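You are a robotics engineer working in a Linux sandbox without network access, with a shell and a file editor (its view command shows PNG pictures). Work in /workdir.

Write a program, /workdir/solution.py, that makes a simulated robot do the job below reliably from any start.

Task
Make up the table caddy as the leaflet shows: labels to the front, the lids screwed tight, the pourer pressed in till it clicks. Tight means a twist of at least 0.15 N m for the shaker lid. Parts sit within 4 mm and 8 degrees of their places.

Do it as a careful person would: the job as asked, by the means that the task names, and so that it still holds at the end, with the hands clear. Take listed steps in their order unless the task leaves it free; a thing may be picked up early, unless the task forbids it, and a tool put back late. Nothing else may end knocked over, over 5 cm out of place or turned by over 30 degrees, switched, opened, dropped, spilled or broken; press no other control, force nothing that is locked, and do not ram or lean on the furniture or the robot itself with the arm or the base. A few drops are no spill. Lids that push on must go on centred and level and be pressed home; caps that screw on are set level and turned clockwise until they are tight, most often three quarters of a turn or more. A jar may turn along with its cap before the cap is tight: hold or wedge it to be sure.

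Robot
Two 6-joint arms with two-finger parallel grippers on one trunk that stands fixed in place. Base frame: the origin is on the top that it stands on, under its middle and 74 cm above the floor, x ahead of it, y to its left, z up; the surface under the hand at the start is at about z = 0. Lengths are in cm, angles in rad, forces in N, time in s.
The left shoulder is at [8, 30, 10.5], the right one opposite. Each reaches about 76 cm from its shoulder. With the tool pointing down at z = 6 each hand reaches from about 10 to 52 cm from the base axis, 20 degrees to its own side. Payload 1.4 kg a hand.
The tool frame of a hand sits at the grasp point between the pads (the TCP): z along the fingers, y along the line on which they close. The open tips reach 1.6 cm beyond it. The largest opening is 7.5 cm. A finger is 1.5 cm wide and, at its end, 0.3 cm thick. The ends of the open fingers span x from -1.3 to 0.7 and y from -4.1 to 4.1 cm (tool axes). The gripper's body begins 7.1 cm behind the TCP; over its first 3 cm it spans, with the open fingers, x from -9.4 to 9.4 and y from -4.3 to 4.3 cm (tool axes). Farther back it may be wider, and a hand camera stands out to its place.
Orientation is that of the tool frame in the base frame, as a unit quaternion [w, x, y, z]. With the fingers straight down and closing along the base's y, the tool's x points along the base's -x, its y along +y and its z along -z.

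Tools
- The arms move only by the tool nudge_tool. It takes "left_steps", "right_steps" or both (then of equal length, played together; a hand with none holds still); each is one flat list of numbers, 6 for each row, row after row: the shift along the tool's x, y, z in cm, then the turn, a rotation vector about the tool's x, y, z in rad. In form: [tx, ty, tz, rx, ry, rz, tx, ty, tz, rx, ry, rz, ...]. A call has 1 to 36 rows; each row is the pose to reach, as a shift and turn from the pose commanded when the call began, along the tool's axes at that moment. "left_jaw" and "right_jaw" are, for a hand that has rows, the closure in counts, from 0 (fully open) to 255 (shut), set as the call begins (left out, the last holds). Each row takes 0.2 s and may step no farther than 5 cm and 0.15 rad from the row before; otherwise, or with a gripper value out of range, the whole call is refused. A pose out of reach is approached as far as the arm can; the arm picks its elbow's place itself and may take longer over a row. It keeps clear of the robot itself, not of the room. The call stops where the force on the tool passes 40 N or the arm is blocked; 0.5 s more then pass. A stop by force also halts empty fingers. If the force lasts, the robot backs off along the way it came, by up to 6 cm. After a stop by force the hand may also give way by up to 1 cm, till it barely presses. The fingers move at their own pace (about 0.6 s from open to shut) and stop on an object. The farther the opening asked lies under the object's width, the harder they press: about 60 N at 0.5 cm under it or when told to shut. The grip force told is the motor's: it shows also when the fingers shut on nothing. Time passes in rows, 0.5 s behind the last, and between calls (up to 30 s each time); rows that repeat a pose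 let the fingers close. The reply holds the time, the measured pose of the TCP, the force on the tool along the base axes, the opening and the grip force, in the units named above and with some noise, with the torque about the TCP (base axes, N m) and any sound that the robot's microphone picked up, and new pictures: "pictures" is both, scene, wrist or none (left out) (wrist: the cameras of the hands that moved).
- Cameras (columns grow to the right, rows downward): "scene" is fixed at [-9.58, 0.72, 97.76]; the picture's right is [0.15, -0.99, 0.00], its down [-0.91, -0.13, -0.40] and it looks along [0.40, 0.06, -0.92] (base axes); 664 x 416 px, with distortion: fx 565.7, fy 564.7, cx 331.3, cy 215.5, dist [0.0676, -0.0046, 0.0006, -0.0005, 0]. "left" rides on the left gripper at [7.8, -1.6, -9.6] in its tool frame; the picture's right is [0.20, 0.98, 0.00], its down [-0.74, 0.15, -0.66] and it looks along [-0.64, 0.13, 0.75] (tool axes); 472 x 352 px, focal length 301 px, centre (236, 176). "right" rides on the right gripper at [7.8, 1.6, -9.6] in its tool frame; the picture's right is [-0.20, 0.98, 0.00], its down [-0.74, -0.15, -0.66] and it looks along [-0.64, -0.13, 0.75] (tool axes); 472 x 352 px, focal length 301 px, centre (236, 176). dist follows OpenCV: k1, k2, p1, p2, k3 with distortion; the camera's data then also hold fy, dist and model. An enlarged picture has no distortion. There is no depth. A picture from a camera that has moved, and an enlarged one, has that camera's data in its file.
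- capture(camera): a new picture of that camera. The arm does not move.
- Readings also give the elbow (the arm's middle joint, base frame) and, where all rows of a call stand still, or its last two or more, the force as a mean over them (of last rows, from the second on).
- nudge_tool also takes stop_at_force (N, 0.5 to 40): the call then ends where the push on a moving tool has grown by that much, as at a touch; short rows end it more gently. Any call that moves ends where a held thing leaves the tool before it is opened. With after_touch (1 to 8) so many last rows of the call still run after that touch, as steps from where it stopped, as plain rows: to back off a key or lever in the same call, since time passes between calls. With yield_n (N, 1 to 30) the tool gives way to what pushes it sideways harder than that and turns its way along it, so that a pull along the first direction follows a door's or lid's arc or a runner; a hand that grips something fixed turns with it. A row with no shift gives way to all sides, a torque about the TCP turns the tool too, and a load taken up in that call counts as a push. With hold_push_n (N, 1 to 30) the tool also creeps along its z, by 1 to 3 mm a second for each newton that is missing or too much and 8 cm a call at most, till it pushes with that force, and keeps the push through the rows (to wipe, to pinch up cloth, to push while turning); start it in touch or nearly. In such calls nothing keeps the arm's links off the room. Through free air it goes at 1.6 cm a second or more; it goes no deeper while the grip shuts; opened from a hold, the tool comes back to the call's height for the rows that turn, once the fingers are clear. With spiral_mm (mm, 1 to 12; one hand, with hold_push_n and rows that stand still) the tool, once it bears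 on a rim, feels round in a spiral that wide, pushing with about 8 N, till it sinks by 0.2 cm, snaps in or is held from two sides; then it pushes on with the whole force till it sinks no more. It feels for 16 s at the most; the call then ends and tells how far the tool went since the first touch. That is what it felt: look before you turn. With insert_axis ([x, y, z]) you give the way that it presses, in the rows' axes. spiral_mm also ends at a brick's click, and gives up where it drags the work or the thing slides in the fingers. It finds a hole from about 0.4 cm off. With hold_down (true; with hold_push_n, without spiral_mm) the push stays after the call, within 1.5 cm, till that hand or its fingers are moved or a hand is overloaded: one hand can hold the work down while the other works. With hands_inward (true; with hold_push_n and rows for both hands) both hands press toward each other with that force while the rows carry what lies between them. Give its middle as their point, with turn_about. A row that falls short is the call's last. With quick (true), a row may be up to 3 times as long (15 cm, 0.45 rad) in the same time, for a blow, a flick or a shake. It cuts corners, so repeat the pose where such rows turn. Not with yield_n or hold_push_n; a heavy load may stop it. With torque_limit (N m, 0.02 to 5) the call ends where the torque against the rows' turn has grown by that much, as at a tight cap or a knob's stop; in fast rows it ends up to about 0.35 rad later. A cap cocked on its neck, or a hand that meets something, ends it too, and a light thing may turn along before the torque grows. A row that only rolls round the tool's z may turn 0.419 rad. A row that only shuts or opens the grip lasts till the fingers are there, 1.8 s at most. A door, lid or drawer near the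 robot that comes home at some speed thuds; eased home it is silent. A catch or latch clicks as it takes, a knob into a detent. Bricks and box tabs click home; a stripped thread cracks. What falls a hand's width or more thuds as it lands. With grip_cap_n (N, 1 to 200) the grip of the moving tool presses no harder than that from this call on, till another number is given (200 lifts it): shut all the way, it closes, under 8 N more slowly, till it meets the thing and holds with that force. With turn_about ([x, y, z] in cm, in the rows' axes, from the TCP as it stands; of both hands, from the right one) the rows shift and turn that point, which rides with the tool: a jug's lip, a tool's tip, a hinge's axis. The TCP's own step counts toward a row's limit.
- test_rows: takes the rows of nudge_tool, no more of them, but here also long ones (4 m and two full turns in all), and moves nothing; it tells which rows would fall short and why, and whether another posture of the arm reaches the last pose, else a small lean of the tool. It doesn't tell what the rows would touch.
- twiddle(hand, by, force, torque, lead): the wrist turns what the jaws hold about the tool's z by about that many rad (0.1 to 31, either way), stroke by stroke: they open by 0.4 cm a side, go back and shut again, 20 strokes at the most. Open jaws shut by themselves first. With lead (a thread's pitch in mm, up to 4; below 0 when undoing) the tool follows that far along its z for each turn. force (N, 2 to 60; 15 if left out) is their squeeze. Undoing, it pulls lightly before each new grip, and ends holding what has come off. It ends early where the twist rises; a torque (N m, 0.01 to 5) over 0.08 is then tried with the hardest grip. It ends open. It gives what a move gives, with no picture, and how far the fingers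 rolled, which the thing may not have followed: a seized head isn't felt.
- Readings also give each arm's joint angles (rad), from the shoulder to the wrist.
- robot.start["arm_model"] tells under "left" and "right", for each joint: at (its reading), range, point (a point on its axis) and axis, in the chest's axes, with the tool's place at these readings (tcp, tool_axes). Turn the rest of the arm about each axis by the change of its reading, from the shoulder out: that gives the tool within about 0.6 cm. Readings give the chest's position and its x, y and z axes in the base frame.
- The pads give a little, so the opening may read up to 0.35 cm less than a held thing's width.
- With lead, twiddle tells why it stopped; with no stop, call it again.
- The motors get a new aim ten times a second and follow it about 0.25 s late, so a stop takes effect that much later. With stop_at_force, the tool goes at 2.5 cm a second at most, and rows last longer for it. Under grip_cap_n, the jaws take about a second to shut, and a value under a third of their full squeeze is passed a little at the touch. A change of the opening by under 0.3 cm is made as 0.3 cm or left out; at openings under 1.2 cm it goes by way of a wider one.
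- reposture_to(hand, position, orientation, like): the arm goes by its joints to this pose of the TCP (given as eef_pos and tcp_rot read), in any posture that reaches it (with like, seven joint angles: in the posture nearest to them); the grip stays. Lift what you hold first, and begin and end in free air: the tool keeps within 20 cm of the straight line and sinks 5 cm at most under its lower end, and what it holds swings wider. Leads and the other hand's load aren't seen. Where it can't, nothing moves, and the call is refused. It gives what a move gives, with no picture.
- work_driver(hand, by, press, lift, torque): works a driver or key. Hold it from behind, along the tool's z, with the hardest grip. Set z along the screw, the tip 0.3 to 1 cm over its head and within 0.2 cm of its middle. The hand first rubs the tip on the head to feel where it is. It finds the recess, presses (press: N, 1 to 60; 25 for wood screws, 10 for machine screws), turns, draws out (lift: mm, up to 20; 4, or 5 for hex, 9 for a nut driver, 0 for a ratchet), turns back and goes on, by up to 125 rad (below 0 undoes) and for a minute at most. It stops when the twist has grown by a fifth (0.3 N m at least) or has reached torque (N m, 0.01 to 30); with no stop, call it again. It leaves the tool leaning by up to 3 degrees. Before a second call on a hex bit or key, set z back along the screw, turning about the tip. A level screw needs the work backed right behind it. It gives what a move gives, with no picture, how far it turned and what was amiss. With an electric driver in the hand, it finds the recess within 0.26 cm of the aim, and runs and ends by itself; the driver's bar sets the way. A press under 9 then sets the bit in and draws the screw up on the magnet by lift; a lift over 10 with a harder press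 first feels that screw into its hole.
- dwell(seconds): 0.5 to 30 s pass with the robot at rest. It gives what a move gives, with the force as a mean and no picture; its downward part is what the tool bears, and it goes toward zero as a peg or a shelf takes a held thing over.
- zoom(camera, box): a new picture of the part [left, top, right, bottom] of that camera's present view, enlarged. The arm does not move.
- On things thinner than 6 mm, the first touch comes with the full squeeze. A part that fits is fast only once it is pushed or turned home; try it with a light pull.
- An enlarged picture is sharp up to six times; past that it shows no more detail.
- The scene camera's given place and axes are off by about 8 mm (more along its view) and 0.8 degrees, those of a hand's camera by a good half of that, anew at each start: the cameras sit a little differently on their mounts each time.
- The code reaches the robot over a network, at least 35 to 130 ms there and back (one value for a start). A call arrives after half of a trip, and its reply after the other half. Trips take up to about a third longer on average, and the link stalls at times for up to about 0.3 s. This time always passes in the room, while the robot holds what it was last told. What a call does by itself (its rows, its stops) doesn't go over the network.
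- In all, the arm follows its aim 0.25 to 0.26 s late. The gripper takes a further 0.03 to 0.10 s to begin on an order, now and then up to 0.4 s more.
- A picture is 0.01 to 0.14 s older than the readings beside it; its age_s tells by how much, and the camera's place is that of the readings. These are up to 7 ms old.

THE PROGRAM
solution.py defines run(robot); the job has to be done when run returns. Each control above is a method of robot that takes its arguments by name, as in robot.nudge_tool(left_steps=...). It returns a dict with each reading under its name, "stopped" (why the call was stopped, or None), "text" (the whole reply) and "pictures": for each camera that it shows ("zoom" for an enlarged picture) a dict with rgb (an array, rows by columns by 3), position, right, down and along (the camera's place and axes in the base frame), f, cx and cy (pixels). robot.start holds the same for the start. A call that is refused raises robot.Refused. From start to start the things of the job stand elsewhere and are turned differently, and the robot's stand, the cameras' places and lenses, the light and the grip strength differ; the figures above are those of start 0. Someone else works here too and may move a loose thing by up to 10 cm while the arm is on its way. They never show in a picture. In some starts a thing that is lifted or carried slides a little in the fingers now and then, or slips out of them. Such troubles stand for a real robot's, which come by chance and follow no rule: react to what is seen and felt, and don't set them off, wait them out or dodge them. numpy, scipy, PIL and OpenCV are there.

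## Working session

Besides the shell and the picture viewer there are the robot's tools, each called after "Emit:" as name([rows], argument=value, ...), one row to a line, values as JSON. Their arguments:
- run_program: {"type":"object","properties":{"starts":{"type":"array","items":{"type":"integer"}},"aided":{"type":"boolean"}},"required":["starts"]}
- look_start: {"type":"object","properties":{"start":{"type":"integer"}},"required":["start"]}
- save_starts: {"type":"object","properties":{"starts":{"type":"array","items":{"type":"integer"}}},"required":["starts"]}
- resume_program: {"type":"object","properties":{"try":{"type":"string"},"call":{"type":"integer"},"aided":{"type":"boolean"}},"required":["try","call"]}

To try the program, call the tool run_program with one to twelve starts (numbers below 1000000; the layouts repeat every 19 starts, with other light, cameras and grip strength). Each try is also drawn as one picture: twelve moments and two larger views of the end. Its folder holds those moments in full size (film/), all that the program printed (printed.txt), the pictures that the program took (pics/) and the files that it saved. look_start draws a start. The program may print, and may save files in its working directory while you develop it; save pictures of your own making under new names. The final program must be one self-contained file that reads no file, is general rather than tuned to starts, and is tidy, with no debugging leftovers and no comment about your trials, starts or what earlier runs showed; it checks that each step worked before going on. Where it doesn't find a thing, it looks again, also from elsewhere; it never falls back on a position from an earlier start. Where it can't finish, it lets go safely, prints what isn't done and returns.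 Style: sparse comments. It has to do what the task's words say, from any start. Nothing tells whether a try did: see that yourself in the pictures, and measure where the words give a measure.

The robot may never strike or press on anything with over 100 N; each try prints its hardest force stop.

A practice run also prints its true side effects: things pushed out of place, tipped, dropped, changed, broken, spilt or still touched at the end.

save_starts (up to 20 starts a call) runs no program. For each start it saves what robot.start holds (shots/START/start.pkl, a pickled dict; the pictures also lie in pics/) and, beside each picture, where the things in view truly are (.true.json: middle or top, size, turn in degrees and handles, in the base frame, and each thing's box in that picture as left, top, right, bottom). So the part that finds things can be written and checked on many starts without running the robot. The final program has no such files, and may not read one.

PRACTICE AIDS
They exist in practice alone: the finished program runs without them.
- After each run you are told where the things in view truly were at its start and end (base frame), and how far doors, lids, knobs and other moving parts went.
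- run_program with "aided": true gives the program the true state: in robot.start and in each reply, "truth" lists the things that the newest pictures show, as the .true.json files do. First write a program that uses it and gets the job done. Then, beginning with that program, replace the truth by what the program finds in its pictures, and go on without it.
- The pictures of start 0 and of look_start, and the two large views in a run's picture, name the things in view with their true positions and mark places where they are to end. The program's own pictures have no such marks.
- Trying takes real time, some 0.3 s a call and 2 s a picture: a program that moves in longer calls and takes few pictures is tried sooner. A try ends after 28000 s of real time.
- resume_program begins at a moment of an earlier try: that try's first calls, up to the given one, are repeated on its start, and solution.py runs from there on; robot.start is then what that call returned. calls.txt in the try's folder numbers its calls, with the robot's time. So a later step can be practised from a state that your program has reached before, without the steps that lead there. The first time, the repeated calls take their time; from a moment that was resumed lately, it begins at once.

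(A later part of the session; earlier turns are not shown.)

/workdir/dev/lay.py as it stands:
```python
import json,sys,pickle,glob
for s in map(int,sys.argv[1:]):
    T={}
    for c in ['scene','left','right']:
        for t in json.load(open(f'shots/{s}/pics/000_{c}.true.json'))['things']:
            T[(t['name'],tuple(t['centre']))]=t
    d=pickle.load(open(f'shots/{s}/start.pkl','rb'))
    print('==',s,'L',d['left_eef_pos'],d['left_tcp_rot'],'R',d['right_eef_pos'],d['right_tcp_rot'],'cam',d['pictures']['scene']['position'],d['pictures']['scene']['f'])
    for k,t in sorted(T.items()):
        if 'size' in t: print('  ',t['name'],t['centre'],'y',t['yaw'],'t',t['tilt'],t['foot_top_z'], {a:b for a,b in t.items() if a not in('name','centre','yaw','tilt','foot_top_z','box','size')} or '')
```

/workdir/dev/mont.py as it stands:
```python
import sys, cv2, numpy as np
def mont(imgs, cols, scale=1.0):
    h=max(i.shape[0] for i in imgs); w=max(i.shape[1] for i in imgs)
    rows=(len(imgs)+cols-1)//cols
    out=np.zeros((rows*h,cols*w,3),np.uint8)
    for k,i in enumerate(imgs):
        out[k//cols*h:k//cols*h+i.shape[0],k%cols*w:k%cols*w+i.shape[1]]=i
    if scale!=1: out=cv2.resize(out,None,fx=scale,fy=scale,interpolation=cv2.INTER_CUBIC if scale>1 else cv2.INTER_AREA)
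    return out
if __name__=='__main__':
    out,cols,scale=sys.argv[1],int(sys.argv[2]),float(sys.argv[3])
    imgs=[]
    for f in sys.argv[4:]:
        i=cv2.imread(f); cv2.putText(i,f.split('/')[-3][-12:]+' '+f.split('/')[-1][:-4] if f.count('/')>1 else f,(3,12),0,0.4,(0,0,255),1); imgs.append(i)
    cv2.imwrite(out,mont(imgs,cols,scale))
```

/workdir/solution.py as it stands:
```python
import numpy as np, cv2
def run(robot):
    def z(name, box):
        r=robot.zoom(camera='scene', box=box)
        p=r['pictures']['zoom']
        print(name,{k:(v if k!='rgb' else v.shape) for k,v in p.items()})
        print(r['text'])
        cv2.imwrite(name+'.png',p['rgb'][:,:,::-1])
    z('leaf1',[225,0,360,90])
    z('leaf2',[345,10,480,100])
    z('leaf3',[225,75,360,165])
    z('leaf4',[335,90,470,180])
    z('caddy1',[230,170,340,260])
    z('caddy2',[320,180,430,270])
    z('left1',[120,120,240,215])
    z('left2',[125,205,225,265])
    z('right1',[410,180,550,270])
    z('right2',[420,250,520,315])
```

View /workdir/v/a.png

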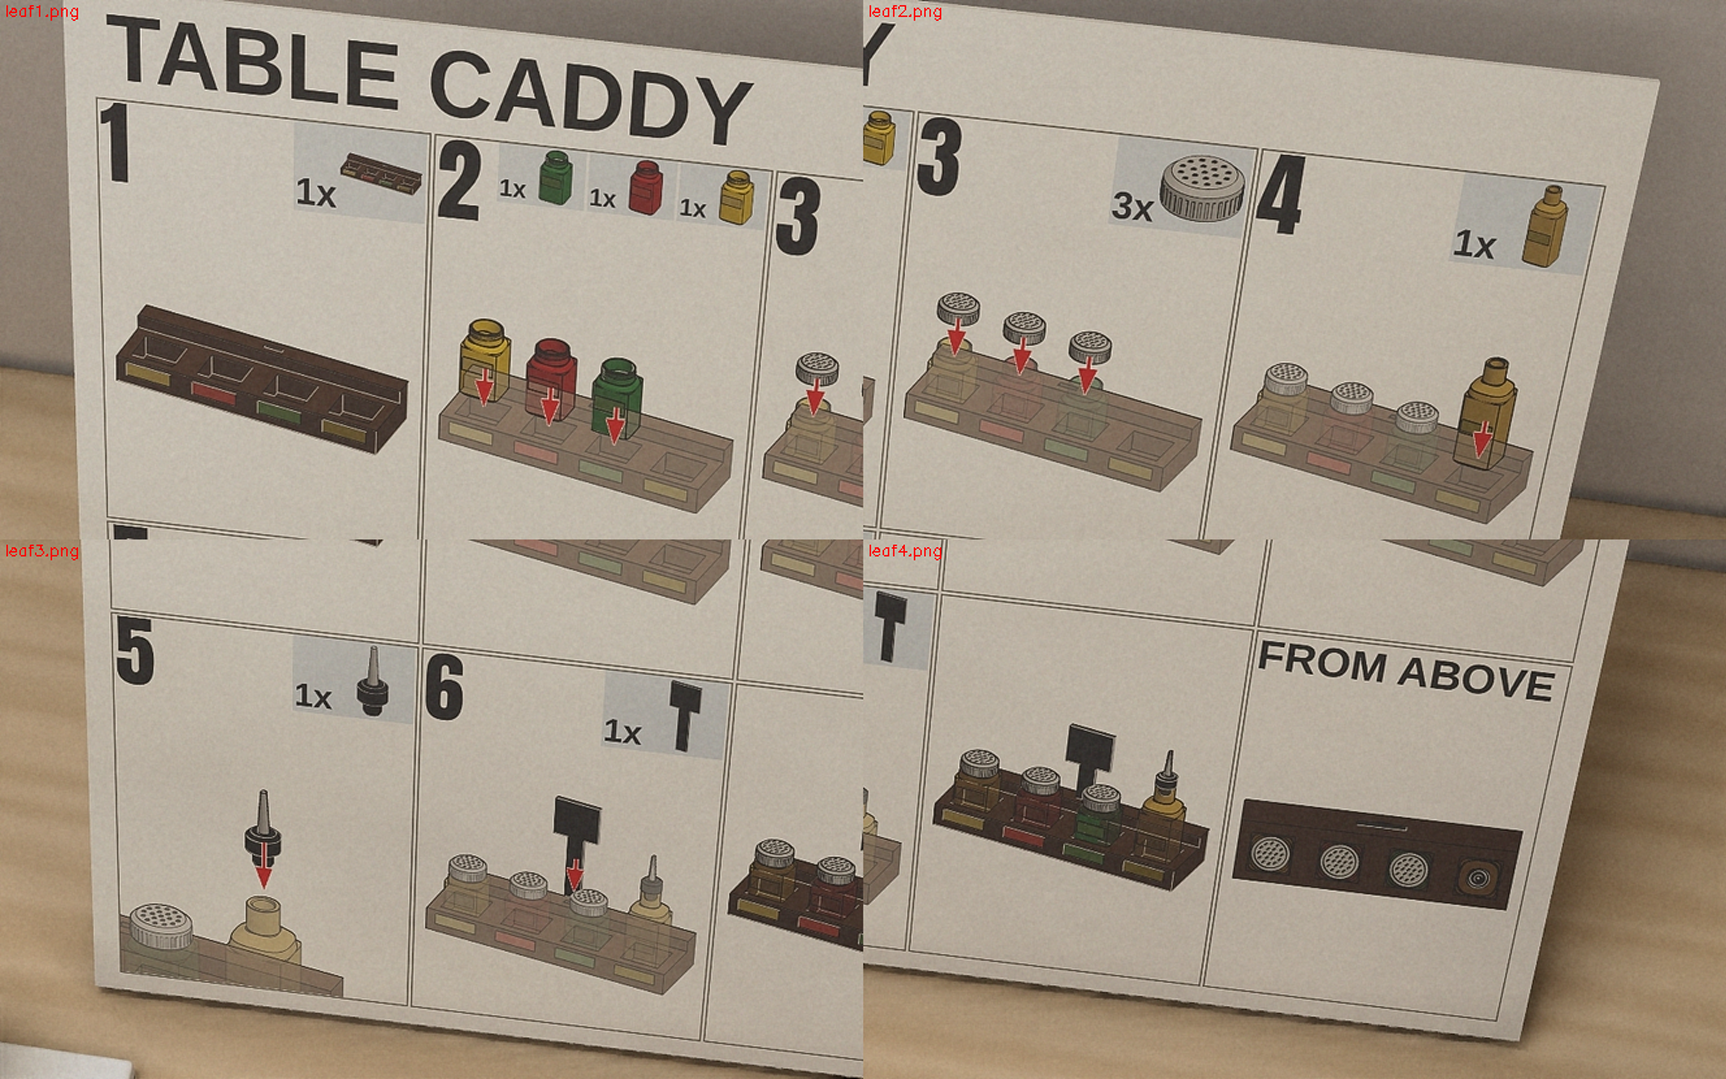

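View /workdir/v/b.png

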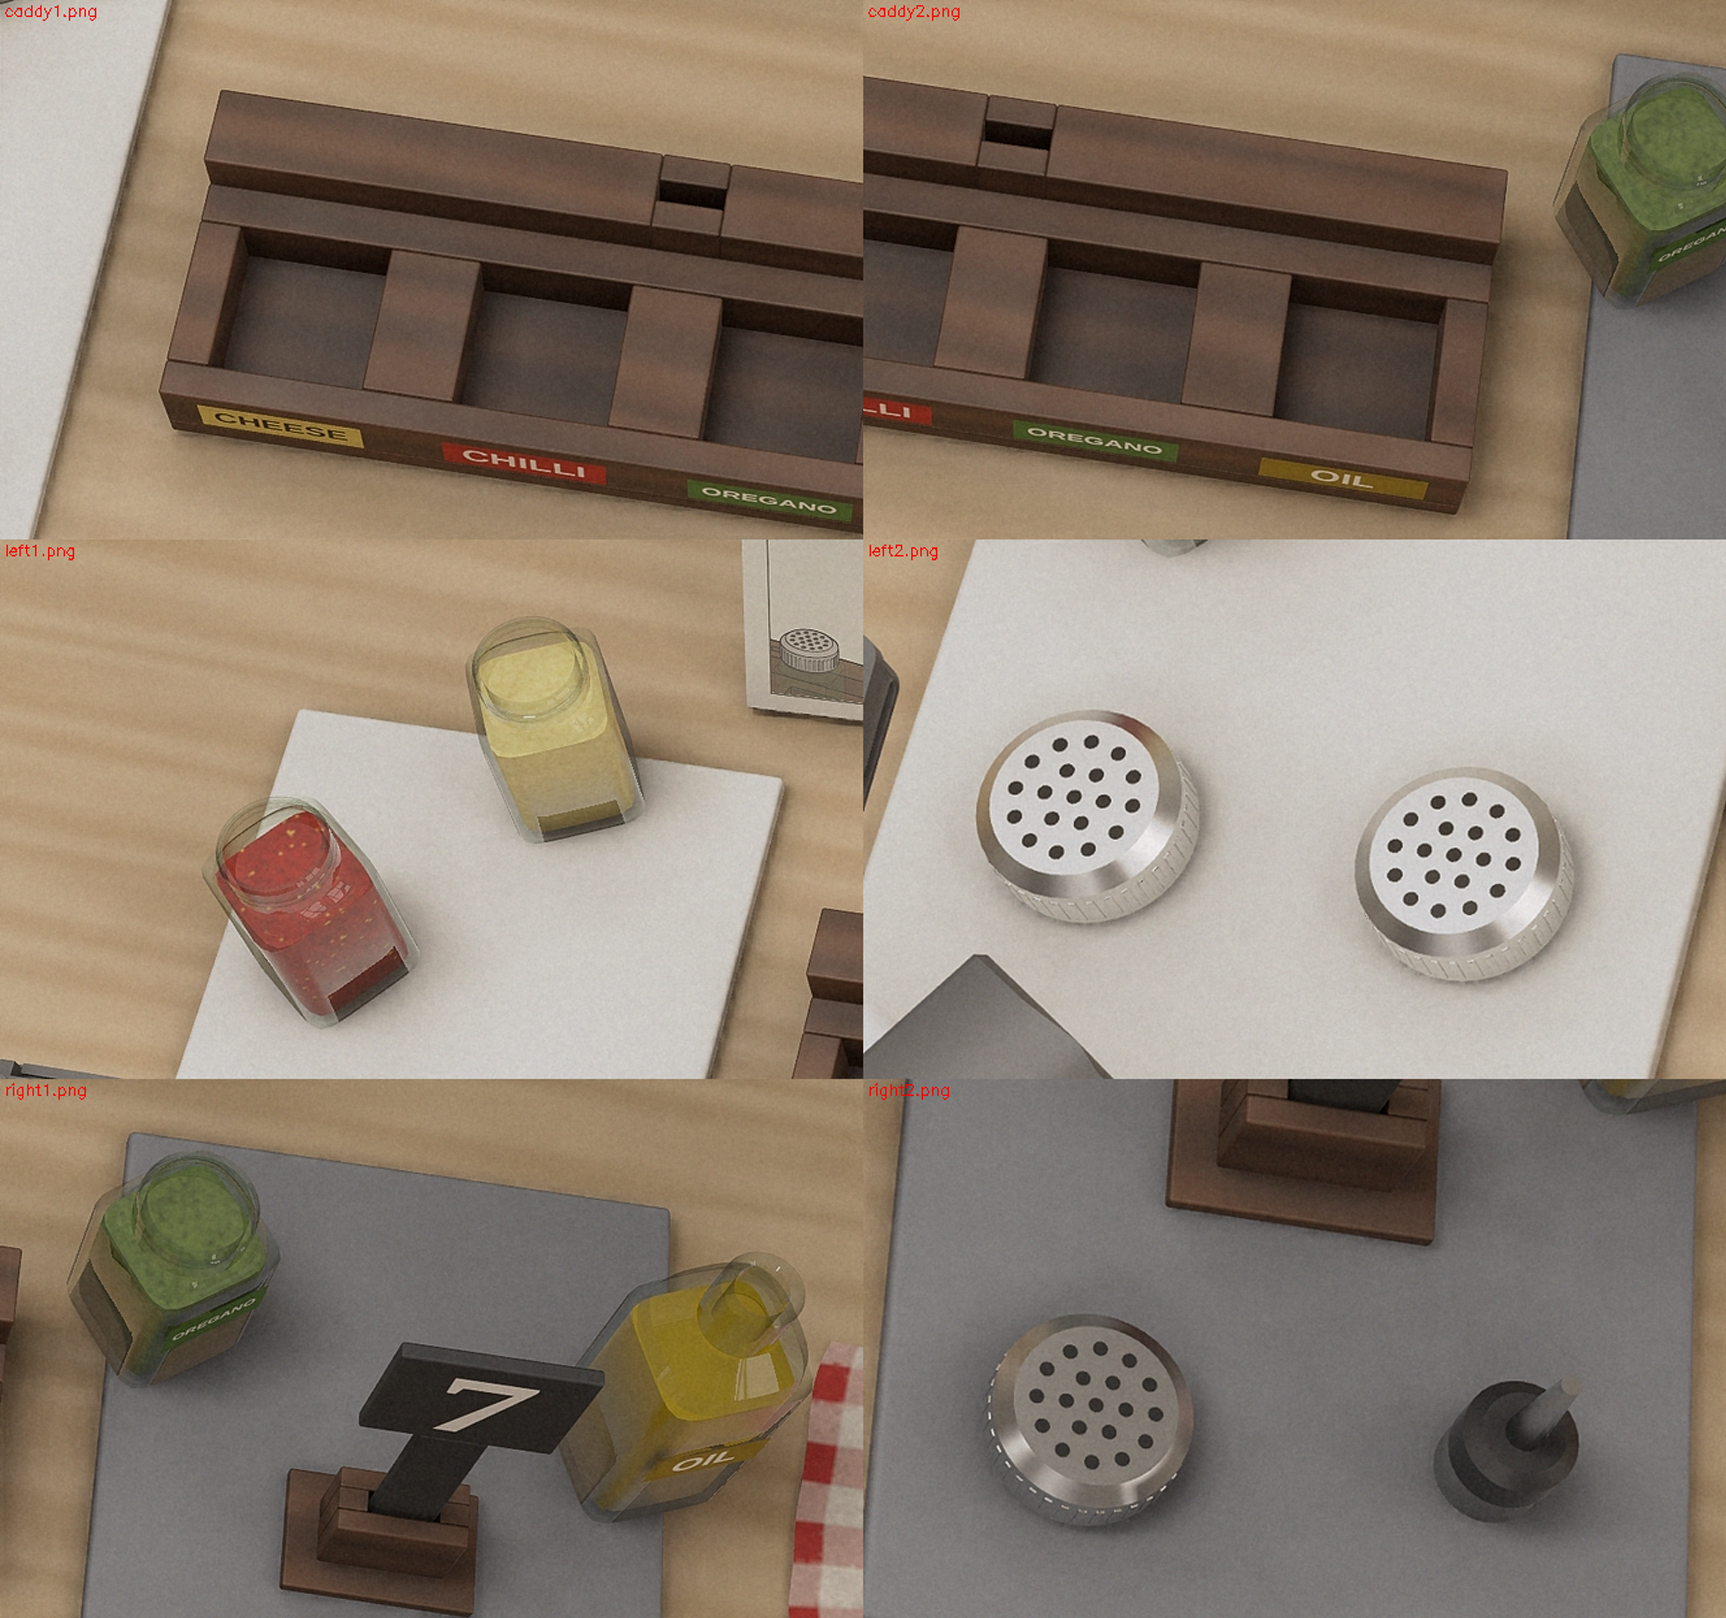

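View /workdir/runs/003_start14/film.png

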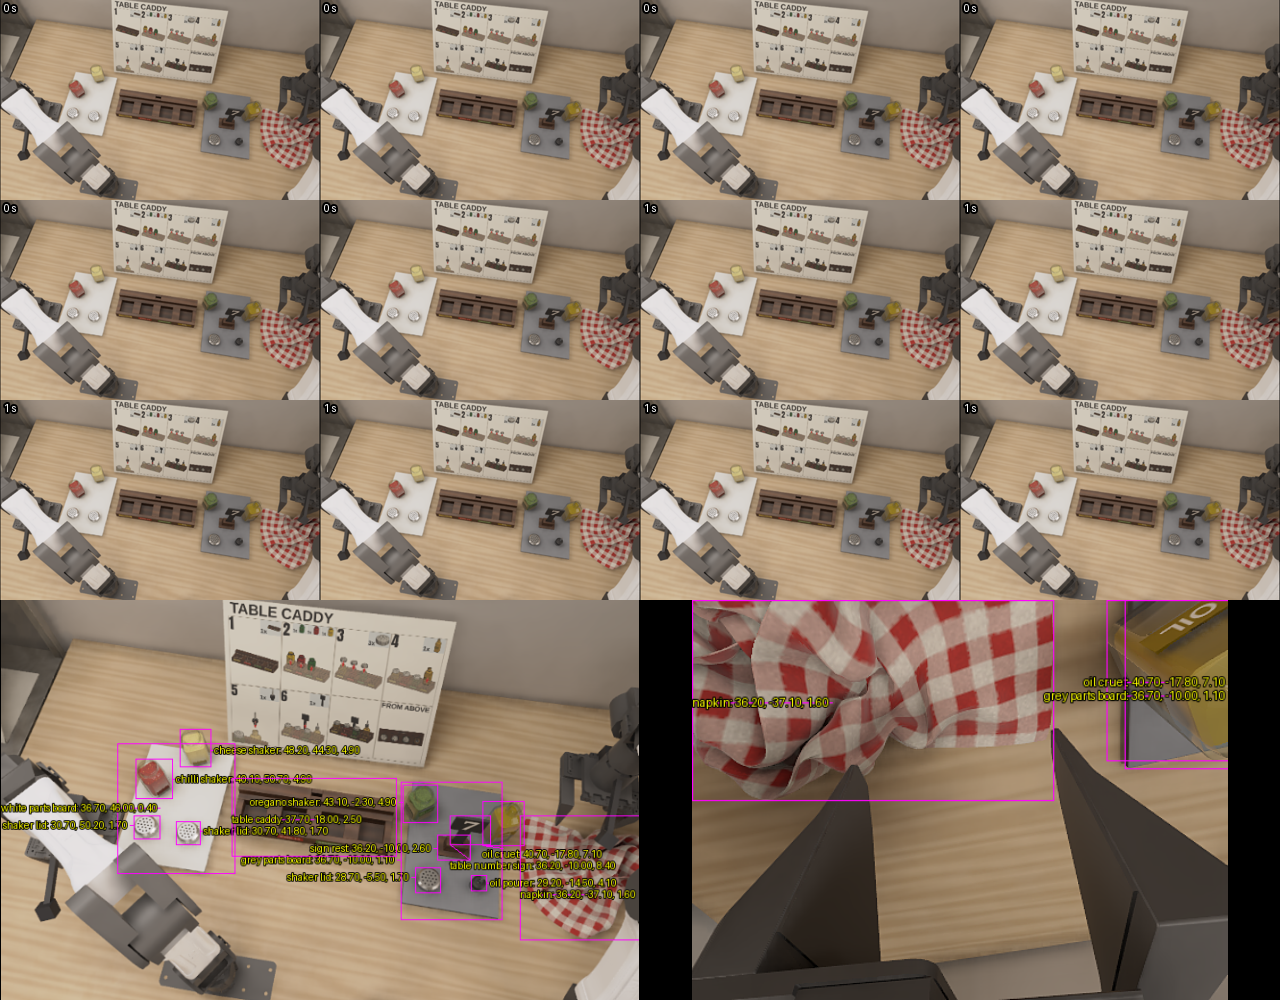

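```bash
cd /workdir; python3 -c "
import numpy, scipy, cv2, PIL; print(numpy.__version__, scipy.__version__, cv2.__version__, PIL.__version__)
import importlib
for m in ['torch','sklearn','matplotlib','numba','mujoco','jax','skimage','onnx']:
    try: importlib.import_module(m); print(m,'yes')
    except Exception as e: print(m,'no')
print(hasattr(cv2,'dnn'),hasattr(cv2,'ml'))
"; which gcc g++ cc clang; lscpu | egrep 'Model name|Flags' | cut -c1-900; df -h /workdir
```

```text
2.3.5 1.16.1 4.12.0 12.3.0
torch no
sklearn no
matplotlib no
numba no
mujoco yes
jax no
skimage no
onnx no
True True
Filesystem      Size  Used Avail Use% Mounted on
/dev/vda        252G  1.4G   80G   2% /which: no gcc in (/usr/local/sbin:/usr/local/bin:/usr/sbin:/usr/bin:/sbin:/bin)
which: no g++ in (/usr/local/sbin:/usr/local/bin:/usr/sbin:/usr/bin:/sbin:/bin)
which: no cc in (/usr/local/sbin:/usr/local/bin:/usr/sbin:/usr/bin:/sbin:/bin)
which: no clang in (/usr/local/sbin:/usr/local/bin:/usr/sbin:/usr/bin:/sbin:/bin)
bash: lscpu: command not found
```

```bash
cd /workdir
cat > dev/kin.py <<'E'
import numpy as np, cv2
from scipy.spatial.transform import Rotation as Rot
def rv(v): return cv2.Rodrigues(np.asarray(v,float))[0]
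def logr(R): return Rot.from_matrix(R).as_rotvec()
def pose(R=None,p=(0,0,0)):
    T=np.eye(4); T[:3,3]=p
    if R is not None: T[:3,:3]=R
    return T
def inv(T): return pose(T[:3,:3].T,-T[:3,:3].T@T[:3,3])
def quat(q): return Rot.from_quat([q[1],q[2],q[3],q[0]]).as_matrix()
J=[0,1,3,4,5,6]
class Kin:
    def __init__(s,start,hand):
        m=start['arm_model'][hand]
        C=np.array(start['chest axes'],float).T; c=np.array(start['chest position'],float)
        s.at=np.array(m['at'])[J]; s.lim=np.array(m['range'])[J]
        s.pt=np.array(m['point'])[J]@C.T+c
        s.ax=np.array(m['axis'])[J]@C.T; s.ax/=np.linalg.norm(s.ax,axis=1)[:,None]
        R=Rot.from_matrix(C@np.array(m['tool_axes']).T).as_matrix()
        s.T0=pose(R,C@m['tcp']+c)
    def chain(s,q):
        T=np.eye(4); pts=[];axs=[]
        for i in range(6):
            pts.append(T[:3,:3]@s.pt[i]+T[:3,3]); axs.append(T[:3,:3]@s.ax[i])
            R=rv(s.ax[i]*(q[i]-s.at[i])); T=T@pose(R,s.pt[i]-R@s.pt[i])
        return T@s.T0,np.array(pts),np.array(axs)
    def fk(s,q): return s.chain(q)[0]
    def ik(s,T,q0,n=60):
        q=np.array(q0,float)
        for _ in range(n):
            F,p,a=s.chain(q)
            e=np.r_[T[:3,3]-F[:3,3],20*logr(T[:3,:3]@F[:3,:3].T)]
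            if np.abs(e).max()<1e-3: return q
            Jm=np.c_[np.cross(a,F[:3,3]-p),20*a].T
            d=np.linalg.solve(Jm.T@Jm+0.3*np.eye(6),Jm.T@e)
            d*=min(1,0.4/np.abs(d).max())
            q=np.clip(q+d,s.lim[:,0],s.lim[:,1])
        return None
def read_pose(r,h): return pose(quat(r[h+'_tcp_rot']),r[h+'_eef_pos'])
def read_q(r,h): return np.array(r[h+'_joint angles'])[J]
def cam_pose(p): 
    R=Rot.from_matrix(np.c_[p['right'],p['down'],p['along']]).as_matrix()
    return pose(R,p['position'])
E
cat > dev/t1.py <<'E'
import sys; sys.path.insert(0,'dev')
from kin import *
import pickle
np.set_printoptions(precision=3,suppress=True,linewidth=160)
for s in [0,2,13,15]:
    d=pickle.load(open(f'shots/{s}/start.pkl','rb'))
    for h in ['left','right']:
        k=Kin(d,h)
        q=np.array([0,0,np.pi/2,np.pi/2,np.pi/2,0])
        T,p,a=k.chain(q)
        print(s,h); 
        if s in (0,15): print(np.c_[p,a]); print(T[:3])
        C=inv(read_pose(d,h))@cam_pose(d['pictures'][h]); print(C[:3].ravel(), d['pictures'][h]['f'])
E
python3 dev/t1.py
```

```text
0 left
[[ 6.01  30.01   6.41   0.     0.    -1.   ]
 [ 8.01  30.006 10.5    0.     1.     0.   ]
 [ 8.009 30.004 36.898  0.     1.     0.   ]
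 [32.516 30.012 42.901  0.     1.     0.   ]
 [36.461 30.013 35.501  1.    -0.    -0.   ]
 [32.507 30.013 31.97   0.     0.     1.   ]]
[[-1.    -0.    -0.    28.106]
 [-0.     1.    -0.    30.013]
 [ 0.    -0.    -1.    18.872]]
[ 0.203 -0.739 -0.642  7.824  0.979  0.154  0.133 -1.644  0.    -0.656  0.755 -9.727] 300.9
0 right
[[  6.01  -29.99    6.41    0.      0.      1.   ]
 [  8.01  -29.984  10.5     0.      1.      0.   ]
 [  8.006 -29.983  36.908   0.      1.      0.   ]
 [ 32.51  -29.985  42.902   0.      1.      0.   ]
 [ 36.46  -29.99   35.501  -1.      0.     -0.   ]
 [ 32.507 -29.985  31.977   0.      0.     -1.   ]]
[[ -1.     -0.      0.     28.11 ]
 [ -0.      1.      0.    -29.993]
 [ -0.      0.     -1.     18.875]]
[-0.202 -0.738 -0.644  7.766  0.979 -0.151 -0.134  1.614  0.001 -0.658  0.753 -9.65 ] 300.9
2 left
[ 0.203 -0.739 -0.642  7.788  0.979  0.153  0.134 -1.571 -0.001 -0.656  0.755 -9.758] 300.9
2 right
[-0.202 -0.739 -0.643  7.904  0.979 -0.152 -0.133  1.558  0.001 -0.657  0.754 -9.659] 300.9
13 left
[ 0.205 -0.739 -0.642  7.81   0.979  0.153  0.136 -1.712 -0.002 -0.656  0.755 -9.754] 300.9
13 right
[-0.202 -0.74  -0.642  7.745  0.979 -0.152 -0.133  1.719  0.001 -0.656  0.755 -9.662] 300.9
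15 left
[[ 5.99  30.     6.4    0.     0.    -1.   ]
 [ 7.99  29.994 10.49   0.     1.     0.   ]
 [ 7.989 29.993 36.888  0.     1.    -0.   ]
 [32.496 29.998 42.895  0.     1.    -0.   ]
 [36.439 29.995 35.489  1.    -0.    -0.   ]
 [32.488 29.994 31.963  0.    -0.     1.   ]]
[[-1.     0.    -0.    28.082]
 [ 0.     1.     0.    30.004]
 [ 0.     0.    -1.    18.86 ]]
[ 0.202 -0.739 -0.642  7.834  0.979  0.153  0.132 -1.614  0.001 -0.656  0.755 -9.762] 300.9
15 right
[[  5.99  -30.      6.4     0.      0.      1.   ]
 [  7.987 -30.     10.49    0.      1.      0.   ]
 [  7.985 -29.997  36.893   0.      1.      0.   ]
 [ 32.489 -30.004  42.898   0.      1.     -0.   ]
 [ 36.431 -30.004  35.499  -1.      0.      0.   ]
 [ 32.489 -29.998  31.968  -0.      0.     -1.   ]]
[[ -1.      0.     -0.     28.081]
 [  0.      1.      0.    -29.995]
 [  0.      0.     -1.     18.86 ]]
[-0.204 -0.739 -0.642  7.762  0.979 -0.154 -0.133  1.487 -0.001 -0.656  0.755 -9.648] 300.9
```

```bash
cd /workdir
cat > dev/exp1_body.py <<'E'
import pickle
LOG=[]
def slim(r):
    o={k:v for k,v in r.items() if k!='pictures'}
    o['pictures']={c:dict(p) for c,p in r.get('pictures',{}).items()}
    return o
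class Arm:
    def __init__(s,robot,h):
        s.robot=robot; s.h=h; s.k=Kin(robot.start,h); s.q=read_q(robot.start,h); s.cmd=read_pose(robot.start,h); s.r=robot.start
    def rows(s,Ts,**kw):
        for i in range(0,len(Ts),36):
            ch=Ts[i:i+36]; rows=[]
            for T in ch:
                D=inv(s.cmd)@T; rows+=list(D[:3,3])+list(logr(D[:3,:3]))
            s.r=s.robot.nudge_tool(**{s.h+'_steps':[float(x) for x in rows]},**kw)
            s.cmd=ch[-1]
            LOG.append(('move',s.h,s.cmd,slim(s.r)))
            if s.r['stopped']: print('STOP',s.r['stopped'])
    def goq(s,q,**kw):
        n=2
        while True:
            Ts=[s.k.fk(s.q+(q-s.q)*t) for t in np.linspace(0,1,n+1)]
            if all(np.linalg.norm(a[:3,3]-b[:3,3])<3 and np.linalg.norm(logr(a[:3,:3].T@b[:3,:3]))<0.13 for a,b in zip(Ts,Ts[1:])): break
            n+=1
        s.rows(Ts[1:]+[Ts[-1]],**kw); s.q=q
    def shot(s,cam=None):
        r=s.robot.capture(camera=cam or s.h); LOG.append(('shot',s.h,s.cmd,slim(r),slim(s.r))); return r
def run(robot):
    st=robot.start; LOG.append(('start',None,None,slim(st)))
    tr=st['truth']; print(type(tr), list(tr)[:3] if isinstance(tr,dict) else tr[0])
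    things=tr if isinstance(tr,list) else sum([v['things'] if isinstance(v,dict) else v for v in tr.values()],[])
    c=np.array([t['centre'] for t in things if t['name']=='table caddy'][0])
    rng=np.random.default_rng(1)
    arms={h:Arm(robot,h) for h in ['left','right']}
    park={}
    for h,a in arms.items():
        sg=1 if h=='left' else -1
        q=a.q.copy(); q[1]-=0.35; q[2]-=0.05; a.goq(q)
        q=np.array([-0.6,-0.3,1.4,1.45,np.pi/2,0]); a.goq(q); park[h]=q
    for h,a in arms.items():
        Tc=inv(read_pose(st,h))@cam_pose(st['pictures'][h])
        qs=[]
        while len(qs)<14:
            q=rng.uniform([0,-0.6,0.6,0.3,0.7,-2],[1.5,1.0,2.2,1.5,2.4,2]); T=a.k.fk(q)
            if not(18<T[2,3]<30 and 15<T[0,3]<43 and abs(T[1,3]-c[1])<25 and T[2,2]<-0.7): continue
            C=inv(T@Tc); P=(C[:3,:3]@(c+np.array([[0,9,0],[0,-9,0]])).T).T+C[:3,3]
            uv=P[:,:2]/P[:,2:]*301+[236,176]
            if (P[:,2]>0).all() and (uv[:,0]>30).all() and (uv[:,0]<440).all() and (uv[:,1]>25).all() and (uv[:,1]<120).all(): qs.append(q)
        qs.sort(key=lambda q:q[5])
        for q in qs:
            a.goq(q); a.shot()
        print(a.r['text'])
        for j,d in enumerate([0,1,2,3,4,5]):
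            q=qs[7].copy(); 
            for sg in (1,-1):
                q2=q.copy(); q2[j]+=0.08*sg; a.goq(q2); a.goq(q); a.shot()
        a.goq(park[h])
        for jaw in (0,100,255):
            a.rows([a.cmd]*4,**{h+'_jaw':jaw}); a.shot()
        a.rows([a.cmd]*4,**{h+'_jaw':0})
    pickle.dump(LOG,open('log.pkl','wb'))
E
cat dev/kin.py dev/exp1_body.py > solution.py
```

```text
(no output)
```

Emit:
run_program(starts=[0,4], aided=true)

```text
start 0: the program ran to its end; ended at 159 s after 148 calls; force stops 0; side effects: none; picture: runs/004_start0/film.png
truly, at the start (base frame, cm): cheese shaker middle [36.9, 29.6, 4.9], turned 37.0 degrees; chilli shaker middle [18.9, 28.4, 4.9], turned -161.0 degrees; oregano shaker middle [36.6, -16.8, 4.9], turned 167.0 degrees; oil cruet middle [44.6, -26.4, 7.1], turned 28.0 degrees; table number sign middle [31.5, -25.0, 8.4], turned -90.0 degrees; shaker lid middle [24.0, 21.4, 1.6], turned 1.0 degrees; shaker lid middle [25.7, 35.2, 1.7], turned -90.0 degrees; shaker lid middle [23.7, -20.5, 1.7], turned -90.0 degrees; oil pourer middle [24.2, -29.5, 4.1], turned -90.0 degrees; white parts board middle [31.7, 31.0, 0.4], turned -90.0 degrees; sign rest middle [31.2, -25.0, 2.6], turned -90.0 degrees; grey parts board middle [31.7, -25.0, 1.1], turned -90.0 degrees; caddy leaflet middle [57.2, 15.5, 13.3], turned -91.0 degrees; napkin middle [31.2, -52.1, 1.6], its own corners [[35.2, -55.3, 0.1], [30.0, -61.2, 1.6], [20.8, -49.1, 0.1], [41.0, -39.5, 0.1]], 34% lying open; table caddy middle [32.7, 3.0, 2.5], turned -90.0 degrees
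truly, at the end (base frame, cm): cheese shaker middle [36.9, 29.6, 4.9], turned 37.0 degrees; chilli shaker middle [18.9, 28.4, 4.9], turned -161.0 degrees; oregano shaker middle [36.6, -16.8, 4.9], turned 167.0 degrees; oil cruet middle [44.6, -26.4, 7.1], turned 28.0 degrees; table number sign middle [31.5, -25.0, 8.4], turned -90.0 degrees; shaker lid middle [24.0, 21.4, 1.6], turned 1.0 degrees; shaker lid middle [25.7, 35.2, 1.7], turned -90.0 degrees; shaker lid middle [23.7, -20.5, 1.7], turned -90.0 degrees; oil pourer middle [24.2, -29.5, 4.1], turned -90.0 degrees; napkin middle [31.2, -52.1, 1.6], its own corners [[35.2, -55.3, 0.1], [30.0, -61.2, 1.6], [20.8, -49.1, 0.1], [41.0, -39.5, 0.1]], 34% lying open; white parts board middle [31.7, 31.0, 0.4], turned -90.0 degrees; sign rest middle [31.2, -25.0, 2.6], turned -90.0 degrees; grey parts board middle [31.7, -25.0, 1.1], turned -90.0 degrees
<class 'list'> {'name': 'cheese shaker', 'centre': [36.9, 29.6, 4.9], 'size': [4.6, 4.6, 8.2], 'yaw': 37.0, 'tilt': 0, 'foot_top_z': [0.8, 9.0]}
time_s: 37.9
left_eef_pos: [20.3, 8.91, 26.83]
left_tcp_rot: [0.168, 0.01, 0.932, -0.319]
left_force: [0.6, -2.2, 0.1]
left_wrist_torque: [-0.02, -0.04, -0.02]
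left_opening: 7.5
left_grip_force: 0.1
left_joint angles: [0.679, -0.461, 0.0, 1.773, 1.136, 1.295, 0.757]
left_elbow: [-1.59, 36.11, 34.1]
right_eef_pos: [25.07, -42.99, 29.74]
right_tcp_rot: [0.28, 0.283, 0.913, -0.086]
right_force: [0.8, -0.3, 0.4]
right_wrist_torque: [0.03, 0.01, -0.02]
right_opening: 7.5
right_grip_force: 0.1
right_joint angles: [-0.599, -0.302, 0.0, 1.403, 1.447, 1.571, 0.002]
right_elbow: [1.21, -26.7, 35.7]
left joints allow a turn about the tool's z of: [3.142, -1.222]
chest position: [0.01, 0.01, 10.5]
chest axes: [[1.0, 0.0, 0.0], [0.0, 1.0, 0.0], [0.0, 0.0, 1.0]]
time_s: 116.1
left_eef_pos: [25.08, 42.98, 29.77]
left_tcp_rot: [0.279, -0.282, 0.914, 0.089]
left_force: [0.3, 0.4, 0.0]
left_wrist_torque: [-0.02, -0.03, 0.04]
left_opening: 7.49
left_grip_force: 0.1
left_joint angles: [-0.593, -0.3, 0.0, 1.4, 1.449, 1.58, 0.003]
left_elbow: [1.21, 26.81, 35.69]
right_eef_pos: [15.8, -13.42, 19.5]
right_tcp_rot: [0.373, -0.293, 0.88, 0.01]
right_force: [-1.0, 0.6, 0.9]
right_wrist_torque: [0.0, 0.03, 0.04]
right_opening: 7.5
right_grip_force: 0.0
right_joint angles: [1.477, -0.545, 0.0, 2.025, 1.272, 2.248, 0.696]
right_elbow: [4.89, -41.61, 33.1]
right joints allow a turn about the tool's z of: [1.396, -3.142]
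chest position: [0.01, 0.01, 10.5]
chest axes: [[1.0, 0.0, 0.0], [0.0, 1.0, 0.0], [0.0, 0.0, 1.0]]

start 4: the program ran to its end; ended at 164 s after 148 calls; force stops 0; side effects: none; picture: runs/004_start4/film.png
truly, at the start (base frame, cm): cheese shaker middle [41.0, 29.7, 4.9], turned 96.0 degrees; chilli shaker middle [34.8, 38.8, 4.9], turned 16.0 degrees; oregano shaker middle [36.4, -26.6, 4.9], turned 52.0 degrees; oil cruet middle [27.9, -13.6, 7.1], turned 173.0 degrees; table number sign middle [28.7, -20.9, 8.4], turned -94.0 degrees; shaker lid middle [26.0, 29.9, 1.7], turned 25.0 degrees; shaker lid middle [25.7, 40.2, 1.7], turned -90.0 degrees; shaker lid middle [19.8, -17.3, 1.7], turned -165.0 degrees; oil pourer middle [21.5, -24.9, 4.1], turned -94.0 degrees; white parts board middle [31.7, 36.0, 0.4], turned -90.0 degrees; sign rest middle [28.8, -20.8, 2.6], turned -94.0 degrees; grey parts board middle [29.3, -20.9, 1.1], turned -94.0 degrees; napkin middle [31.2, -47.1, 1.6], its own corners [[35.2, -50.3, 0.1], [30.0, -56.2, 1.6], [20.8, -44.1, 0.1], [41.0, -34.5, 0.1]], 34% lying open; table caddy middle [32.7, 8.0, 2.5], turned -90.0 degrees; caddy leaflet middle [55.9, 3.1, 13.3], turned -86.0 degrees
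truly, at the end (base frame, cm): cheese shaker middle [41.0, 29.7, 4.9], turned 96.0 degrees; chilli shaker middle [34.8, 38.8, 4.9], turned 16.0 degrees; oregano shaker middle [36.4, -26.6, 4.9], turned 52.0 degrees; oil cruet middle [27.9, -13.6, 7.1], turned 173.0 degrees; table number sign middle [28.7, -20.9, 8.4], turned -94.0 degrees; shaker lid middle [26.0, 29.9, 1.7], turned 25.0 degrees; shaker lid middle [25.7, 40.2, 1.7], turned -90.0 degrees; shaker lid middle [19.8, -17.3, 1.7], turned -165.0 degrees; oil pourer middle [21.5, -24.9, 4.1], turned -94.0 degrees; napkin middle [31.2, -47.1, 1.6], its own corners [[35.2, -50.3, 0.1], [30.0, -56.2, 1.6], [20.8, -44.1, 0.1], [41.0, -34.5, 0.1]], 34% lying open; white parts board middle [31.7, 36.0, 0.4], turned -90.0 degrees; sign rest middle [28.8, -20.8, 2.6], turned -94.0 degrees; grey parts board middle [29.3, -20.9, 1.1], turned -94.0 degrees
<class 'list'> {'name': 'cheese shaker', 'centre': [41.0, 29.7, 4.9], 'size': [4.6, 4.6, 8.2], 'yaw': 96.0, 'tilt': 0, 'foot_top_z': [0.8, 9.0]}
time_s: 42.9
left_eef_pos: [16.66, 11.55, 26.57]
left_tcp_rot: [0.186, 0.262, 0.932, -0.165]
left_force: [0.2, -0.9, 1.6]
left_wrist_torque: [0.03, 0.01, 0.03]
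left_opening: 7.51
left_grip_force: 0.1
left_joint angles: [0.944, -0.368, 0.0, 1.571, 1.436, 1.545, 0.403]
left_elbow: [1.61, 36.09, 35.1]
right_eef_pos: [25.15, -43.05, 29.69]
right_tcp_rot: [0.279, 0.283, 0.914, -0.086]
right_force: [-0.3, 0.3, 0.3]
right_wrist_torque: [-0.02, -0.04, 0.03]
right_opening: 7.51
right_grip_force: 0.1
right_joint angles: [-0.597, -0.298, 0.0, 1.403, 1.445, 1.573, 0.002]
right_elbow: [1.2, -26.68, 35.7]
left joints allow a turn about the tool's z of: [2.793, -1.745]
chest position: [-0.01, 0.0, 10.49]
chest axes: [[1.0, 0.0, 0.0], [0.0, 1.0, 0.0], [0.0, 0.0, 1.0]]
time_s: 120.4
left_eef_pos: [24.69, 42.99, 29.69]
left_tcp_rot: [0.279, -0.283, 0.913, 0.087]
left_force: [-0.4, -0.4, 0.2]
left_wrist_torque: [-0.02, 0.01, 0.0]
left_opening: 7.48
left_grip_force: 0.1
left_joint angles: [-0.607, -0.314, 0.0, 1.414, 1.449, 1.569, -0.005]
left_elbow: [1.0, 26.49, 35.61]
right_eef_pos: [24.27, 6.22, 28.07]
right_tcp_rot: [0.115, -0.022, 0.949, 0.294]
right_force: [-1.0, -0.3, -2.0]
right_wrist_torque: [0.01, 0.0, -0.01]
right_opening: 7.51
right_grip_force: 0.1
right_joint angles: [0.949, 0.164, 0.0, 1.157, 1.197, 1.41, 0.955]
right_elbow: [9.7, -24.88, 36.58]
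right joints allow a turn about the tool's z of: [1.047, -3.142]
chest position: [-0.01, 0.0, 10.49]
chest axes: [[1.0, 0.0, 0.0], [0.0, 1.0, 0.0], [0.0, 0.0, 1.0]]
```

```bash
cd /workdir; ls runs
```

```text
002_start1
003_start14
004_start0
004_start4
```

```bash
cd /workdir; ls runs/004_start0/pics | head -12; ls runs/004_start0/pics/*.png | wc -l; cat > dev/t2.py <<'E'
import sys; sys.path.insert(0,'dev')
from kin import *; from mont import mont
import pickle
np.set_printoptions(precision=2,suppress=True,linewidth=160)
L=pickle.load(open('runs/004_start0/log.pkl','rb'))
st=L[0][3]; K={h:Kin(st,h) for h in ['left','right']}
ims=[]
for e in L:
    if e[0]=='shot':
        h=e[1]; r=e[4]; T=read_pose(r,h); F=K[h].fk(read_q(r,h)); 
        p=e[3]['pictures'][h]
        print(h,'cmd-read',e[2][:3,3]-T[:3,3],np.degrees(logr(e[2][:3,:3]@T[:3,:3].T)),'fk-read',F[:3,3]-T[:3,3],np.degrees(logr(F[:3,:3]@T[:3,:3].T)),(inv(T)@cam_pose(p))[:3,3],r[h+'_force'])
        ims.append(p['rgb'][:,:,::-1])
print(e[3].keys()); print(L[1][3].keys())
cv2.imwrite('v/a.png',mont(ims[0:14:2]+ims[26:29]+ims[29:43:3]+ims[-1:],4))
E
python3 dev/t2.py | sed -n '1,30p;59,70p'
```

```text
000_left.json
000_left.png
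000_right.json
000_right.png
000_scene.json
000_scene.png
008_left.json
008_left.png
010_left.json
010_left.png
012_left.json
012_left.png
61
left cmd-read [ 0.05 -0.07 -0.04] [-0.16 -0.07 -0.45] fk-read [ 0.04  0.04 -0.  ] [0.05 0.01 0.07] [ 7.76 -1.63 -9.72] [0.3, 0.1, 1.1]
left cmd-read [-0.29  0.02 -0.05] [-0.22  0.57  0.49] fk-read [ 0.02  0.   -0.01] [-0.01  0.05  0.04] [ 7.77 -1.68 -9.68] [0.3, -0.2, -0.2]
left cmd-read [0.   0.16 0.08] [ 0.23 -0.1   0.49] fk-read [0.04 0.02 0.01] [-0.08 -0.01 -0.  ] [ 7.77 -1.64 -9.71] [0.1, 0.0, 0.6]
left cmd-read [ 0.06 -0.08  0.08] [ 0.14  0.02 -0.04] fk-read [-0.01  0.03 -0.  ] [-0.04 -0.02  0.08] [ 7.81 -1.67 -9.69] [-1.3, 0.6, -1.6]
left cmd-read [ 0.03  0.1  -0.07] [ 0.06 -0.27  0.72] fk-read [ 0.03  0.05 -0.02] [ 0.08  0.03 -0.  ] [ 7.81 -1.62 -9.73] [0.8, -0.6, 1.7]
left cmd-read [-0.23 -0.15  0.08] [-0.05  0.25 -0.28] fk-read [-0.    0.03  0.02] [ 0.05 -0.02 -0.09] [ 7.81 -1.73 -9.68] [-0.6, 1.1, -1.7]
left cmd-read [-0.05  0.05 -0.09] [-0.6  -0.06  0.25] fk-read [ 0.04  0.01 -0.03] [-0.08 -0.01  0.06] [ 7.8  -1.67 -9.69] [0.6, -0.5, 1.0]
left cmd-read [-0.02 -0.09 -0.03] [-0.36 -0.25  0.03] fk-read [ 0.04  0.01 -0.  ] [-0.04  0.04  0.05] [ 7.79 -1.65 -9.72] [1.6, -0.3, -0.8]
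left cmd-read [ 0.07 -0.07 -0.05] [-0.02  0.12  0.31] fk-read [-0.01  0.01  0.01] [ 0.05 -0.1   0.01] [ 7.82 -1.68 -9.67] [-1.4, 0.8, -0.5]
left cmd-read [-0.07  0.06  0.07] [-0.49 -0.13  0.21] fk-read [ 0.05  0.02 -0.03] [0.06 0.05 0.05] [ 7.79 -1.67 -9.72] [-0.5, -1.3, -0.3]
left cmd-read [-0.09 -0.05  0.07] [ 0.25  0.02 -0.15] fk-read [ 0.02  0.02 -0.05] [ 0.03  0.09 -0.14] [ 7.77 -1.64 -9.7 ] [0.9, 0.2, -1.3]
left cmd-read [ 0.06 -0.05  0.01] [-0.36 -0.16 -0.  ] fk-read [ 0.    0.   -0.04] [ 0.03  0.02 -0.05] [ 7.82 -1.64 -9.71] [-1.8, -1.7, 2.0]
left cmd-read [0.1  0.14 0.05] [0.07 0.01 0.66] fk-read [-0.    0.02 -0.02] [-0.08  0.12  0.07] [ 7.81 -1.66 -9.69] [-0.8, 0.5, -0.9]
left cmd-read [-0.15  0.14 -0.05] [0.16 0.4  0.18] fk-read [ 0.01  0.01 -0.03] [ 0.04 -0.04 -0.02] [ 7.83 -1.7  -9.67] [0.6, -2.2, 0.1]
left cmd-read [ 0.04 -0.    0.01] [-0.15 -0.25  0.27] fk-read [ 0.01 -0.02  0.01] [-0.05 -0.06  0.05] [ 7.79 -1.67 -9.69] [-0.2, 0.1, -0.1]
left cmd-read [-0.08 -0.03 -0.02] [ 0.04 -0.03 -0.13] fk-read [-0.01  0.01 -0.05] [0.08 0.04 0.01] [ 7.77 -1.63 -9.7 ] [-0.1, -0.1, -0.7]
left cmd-read [-0.02 -0.03  0.09] [-0.14 -0.08 -0.04] fk-read [ 0.01  0.03 -0.01] [0.   0.05 0.04] [ 7.78 -1.65 -9.7 ] [-0.5, -0.8, 0.0]
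left cmd-read [ 0.03 -0.09 -0.11] [0.21 0.18 0.  ] fk-read [ 0.01  0.01 -0.01] [ 0.   -0.01  0.04] [ 7.78 -1.67 -9.7 ] [0.2, 0.4, 0.1]
left cmd-read [-0.03 -0.04  0.17] [-0.2  -0.33 -0.15] fk-read [-0.03  0.02 -0.04] [ 0.06  0.04 -0.1 ] [ 7.79 -1.65 -9.69] [-0.5, -0.9, -0.5]
left cmd-read [0.03 0.08 0.  ] [0.14 0.1  0.12] fk-read [-0.01 -0.   -0.03] [0.04 0.05 0.02] [ 7.76 -1.64 -9.71] [0.6, 0.0, 0.9]
left cmd-read [ 0.11 -0.07  0.03] [-0.2  -0.16  0.08] fk-read [-0.   -0.   -0.02] [ 0.01  0.07 -0.1 ] [ 7.75 -1.62 -9.67] [0.4, -0.1, 0.4]
left cmd-read [-0.03  0.19 -0.09] [0.34 0.29 0.15] fk-read [0.06 0.02 0.  ] [-0.07 -0.02  0.08] [ 7.76 -1.62 -9.69] [0.9, -0.7, 0.9]
left cmd-read [-0.1  -0.07 -0.01] [-0.09  0.25 -0.23] fk-read [ 0.   -0.   -0.01] [ 0.07  0.01 -0.03] [ 7.76 -1.65 -9.7 ] [-0.2, 0.0, -0.6]
left cmd-read [0.03 0.04 0.02] [-0.03 -0.12 -0.01] fk-read [ 0.01  0.03 -0.01] [-0.06  0.05  0.02] [ 7.78 -1.63 -9.7 ] [0.1, -0.5, 0.6]
left cmd-read [ 0.07 -0.02  0.05] [ 0.04 -0.2  -0.36] fk-read [ 0.02 -0.    0.03] [-0.05  0.13  0.04] [ 7.75 -1.67 -9.74] [-0.4, -0.7, 0.2]
left cmd-read [-0.   -0.07  0.05] [-0.34  0.07  0.38] fk-read [0.01 0.   0.02] [-0.07 -0.07 -0.08] [ 7.78 -1.65 -9.7 ] [-0.2, 0.5, 0.4]
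left cmd-read [-0.12  0.11  0.02] [-0.1  -0.09  0.05] fk-read [-0.02 -0.01  0.  ] [ 0.02 -0.01  0.08] [ 7.81 -1.66 -9.72] [0.7, -0.6, -0.3]
left cmd-read [-0.05  0.04  0.01] [-0.25 -0.14 -0.23] fk-read [-0.02  0.03  0.02] [ 0.01 -0.03 -0.1 ] [ 7.81 -1.59 -9.73] [-0.1, -0.2, -1.0]
left cmd-read [-0.06  0.08  0.01] [-0.18 -0.11 -0.09] fk-read [-0.01  0.05  0.02] [ 0.09 -0.01 -0.02] [ 7.81 -1.6  -9.72] [0.3, 0.4, 0.3]
right cmd-read [-0.    0.03 -0.03] [-0.35 -0.3   0.28] fk-read [-0.02  0.02 -0.02] [-0.07 -0.01  0.01] [ 7.88  1.61 -9.63] [0.9, 0.3, 1.8]
dict_keys(['stopped', 'text', 'time_s', 'left_eef_pos', 'left_tcp_rot', 'left_force', 'left_mean force', 'left_wrist_torque', 'left_opening', 'left_grip_force', 'left_joint angles', 'left_elbow', 'right_eef_pos', 'right_tcp_rot', 'right_force', 'right_mean force', 'right_wrist_torque', 'right_opening', 'right_grip_force', 'right_joint angles', 'right_elbow', "right joints allow a turn about the tool's z of", 'chest position', 'chest axes', 'truth', 'pictures'])
dict_keys(['stopped', 'text', 'time_s', 'left_eef_pos', 'left_tcp_rot', 'left_force', 'left_wrist_torque', 'left_opening', 'left_grip_force', 'left_joint angles', 'left_elbow', 'right_eef_pos', 'right_tcp_rot', 'right_force', 'right_wrist_torque', 'right_opening', 'right_grip_force', 'right_joint angles', 'right_elbow', "left joints allow a turn about the tool's z of", 'chest position', 'chest axes', 'truth', 'pictures'])
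```

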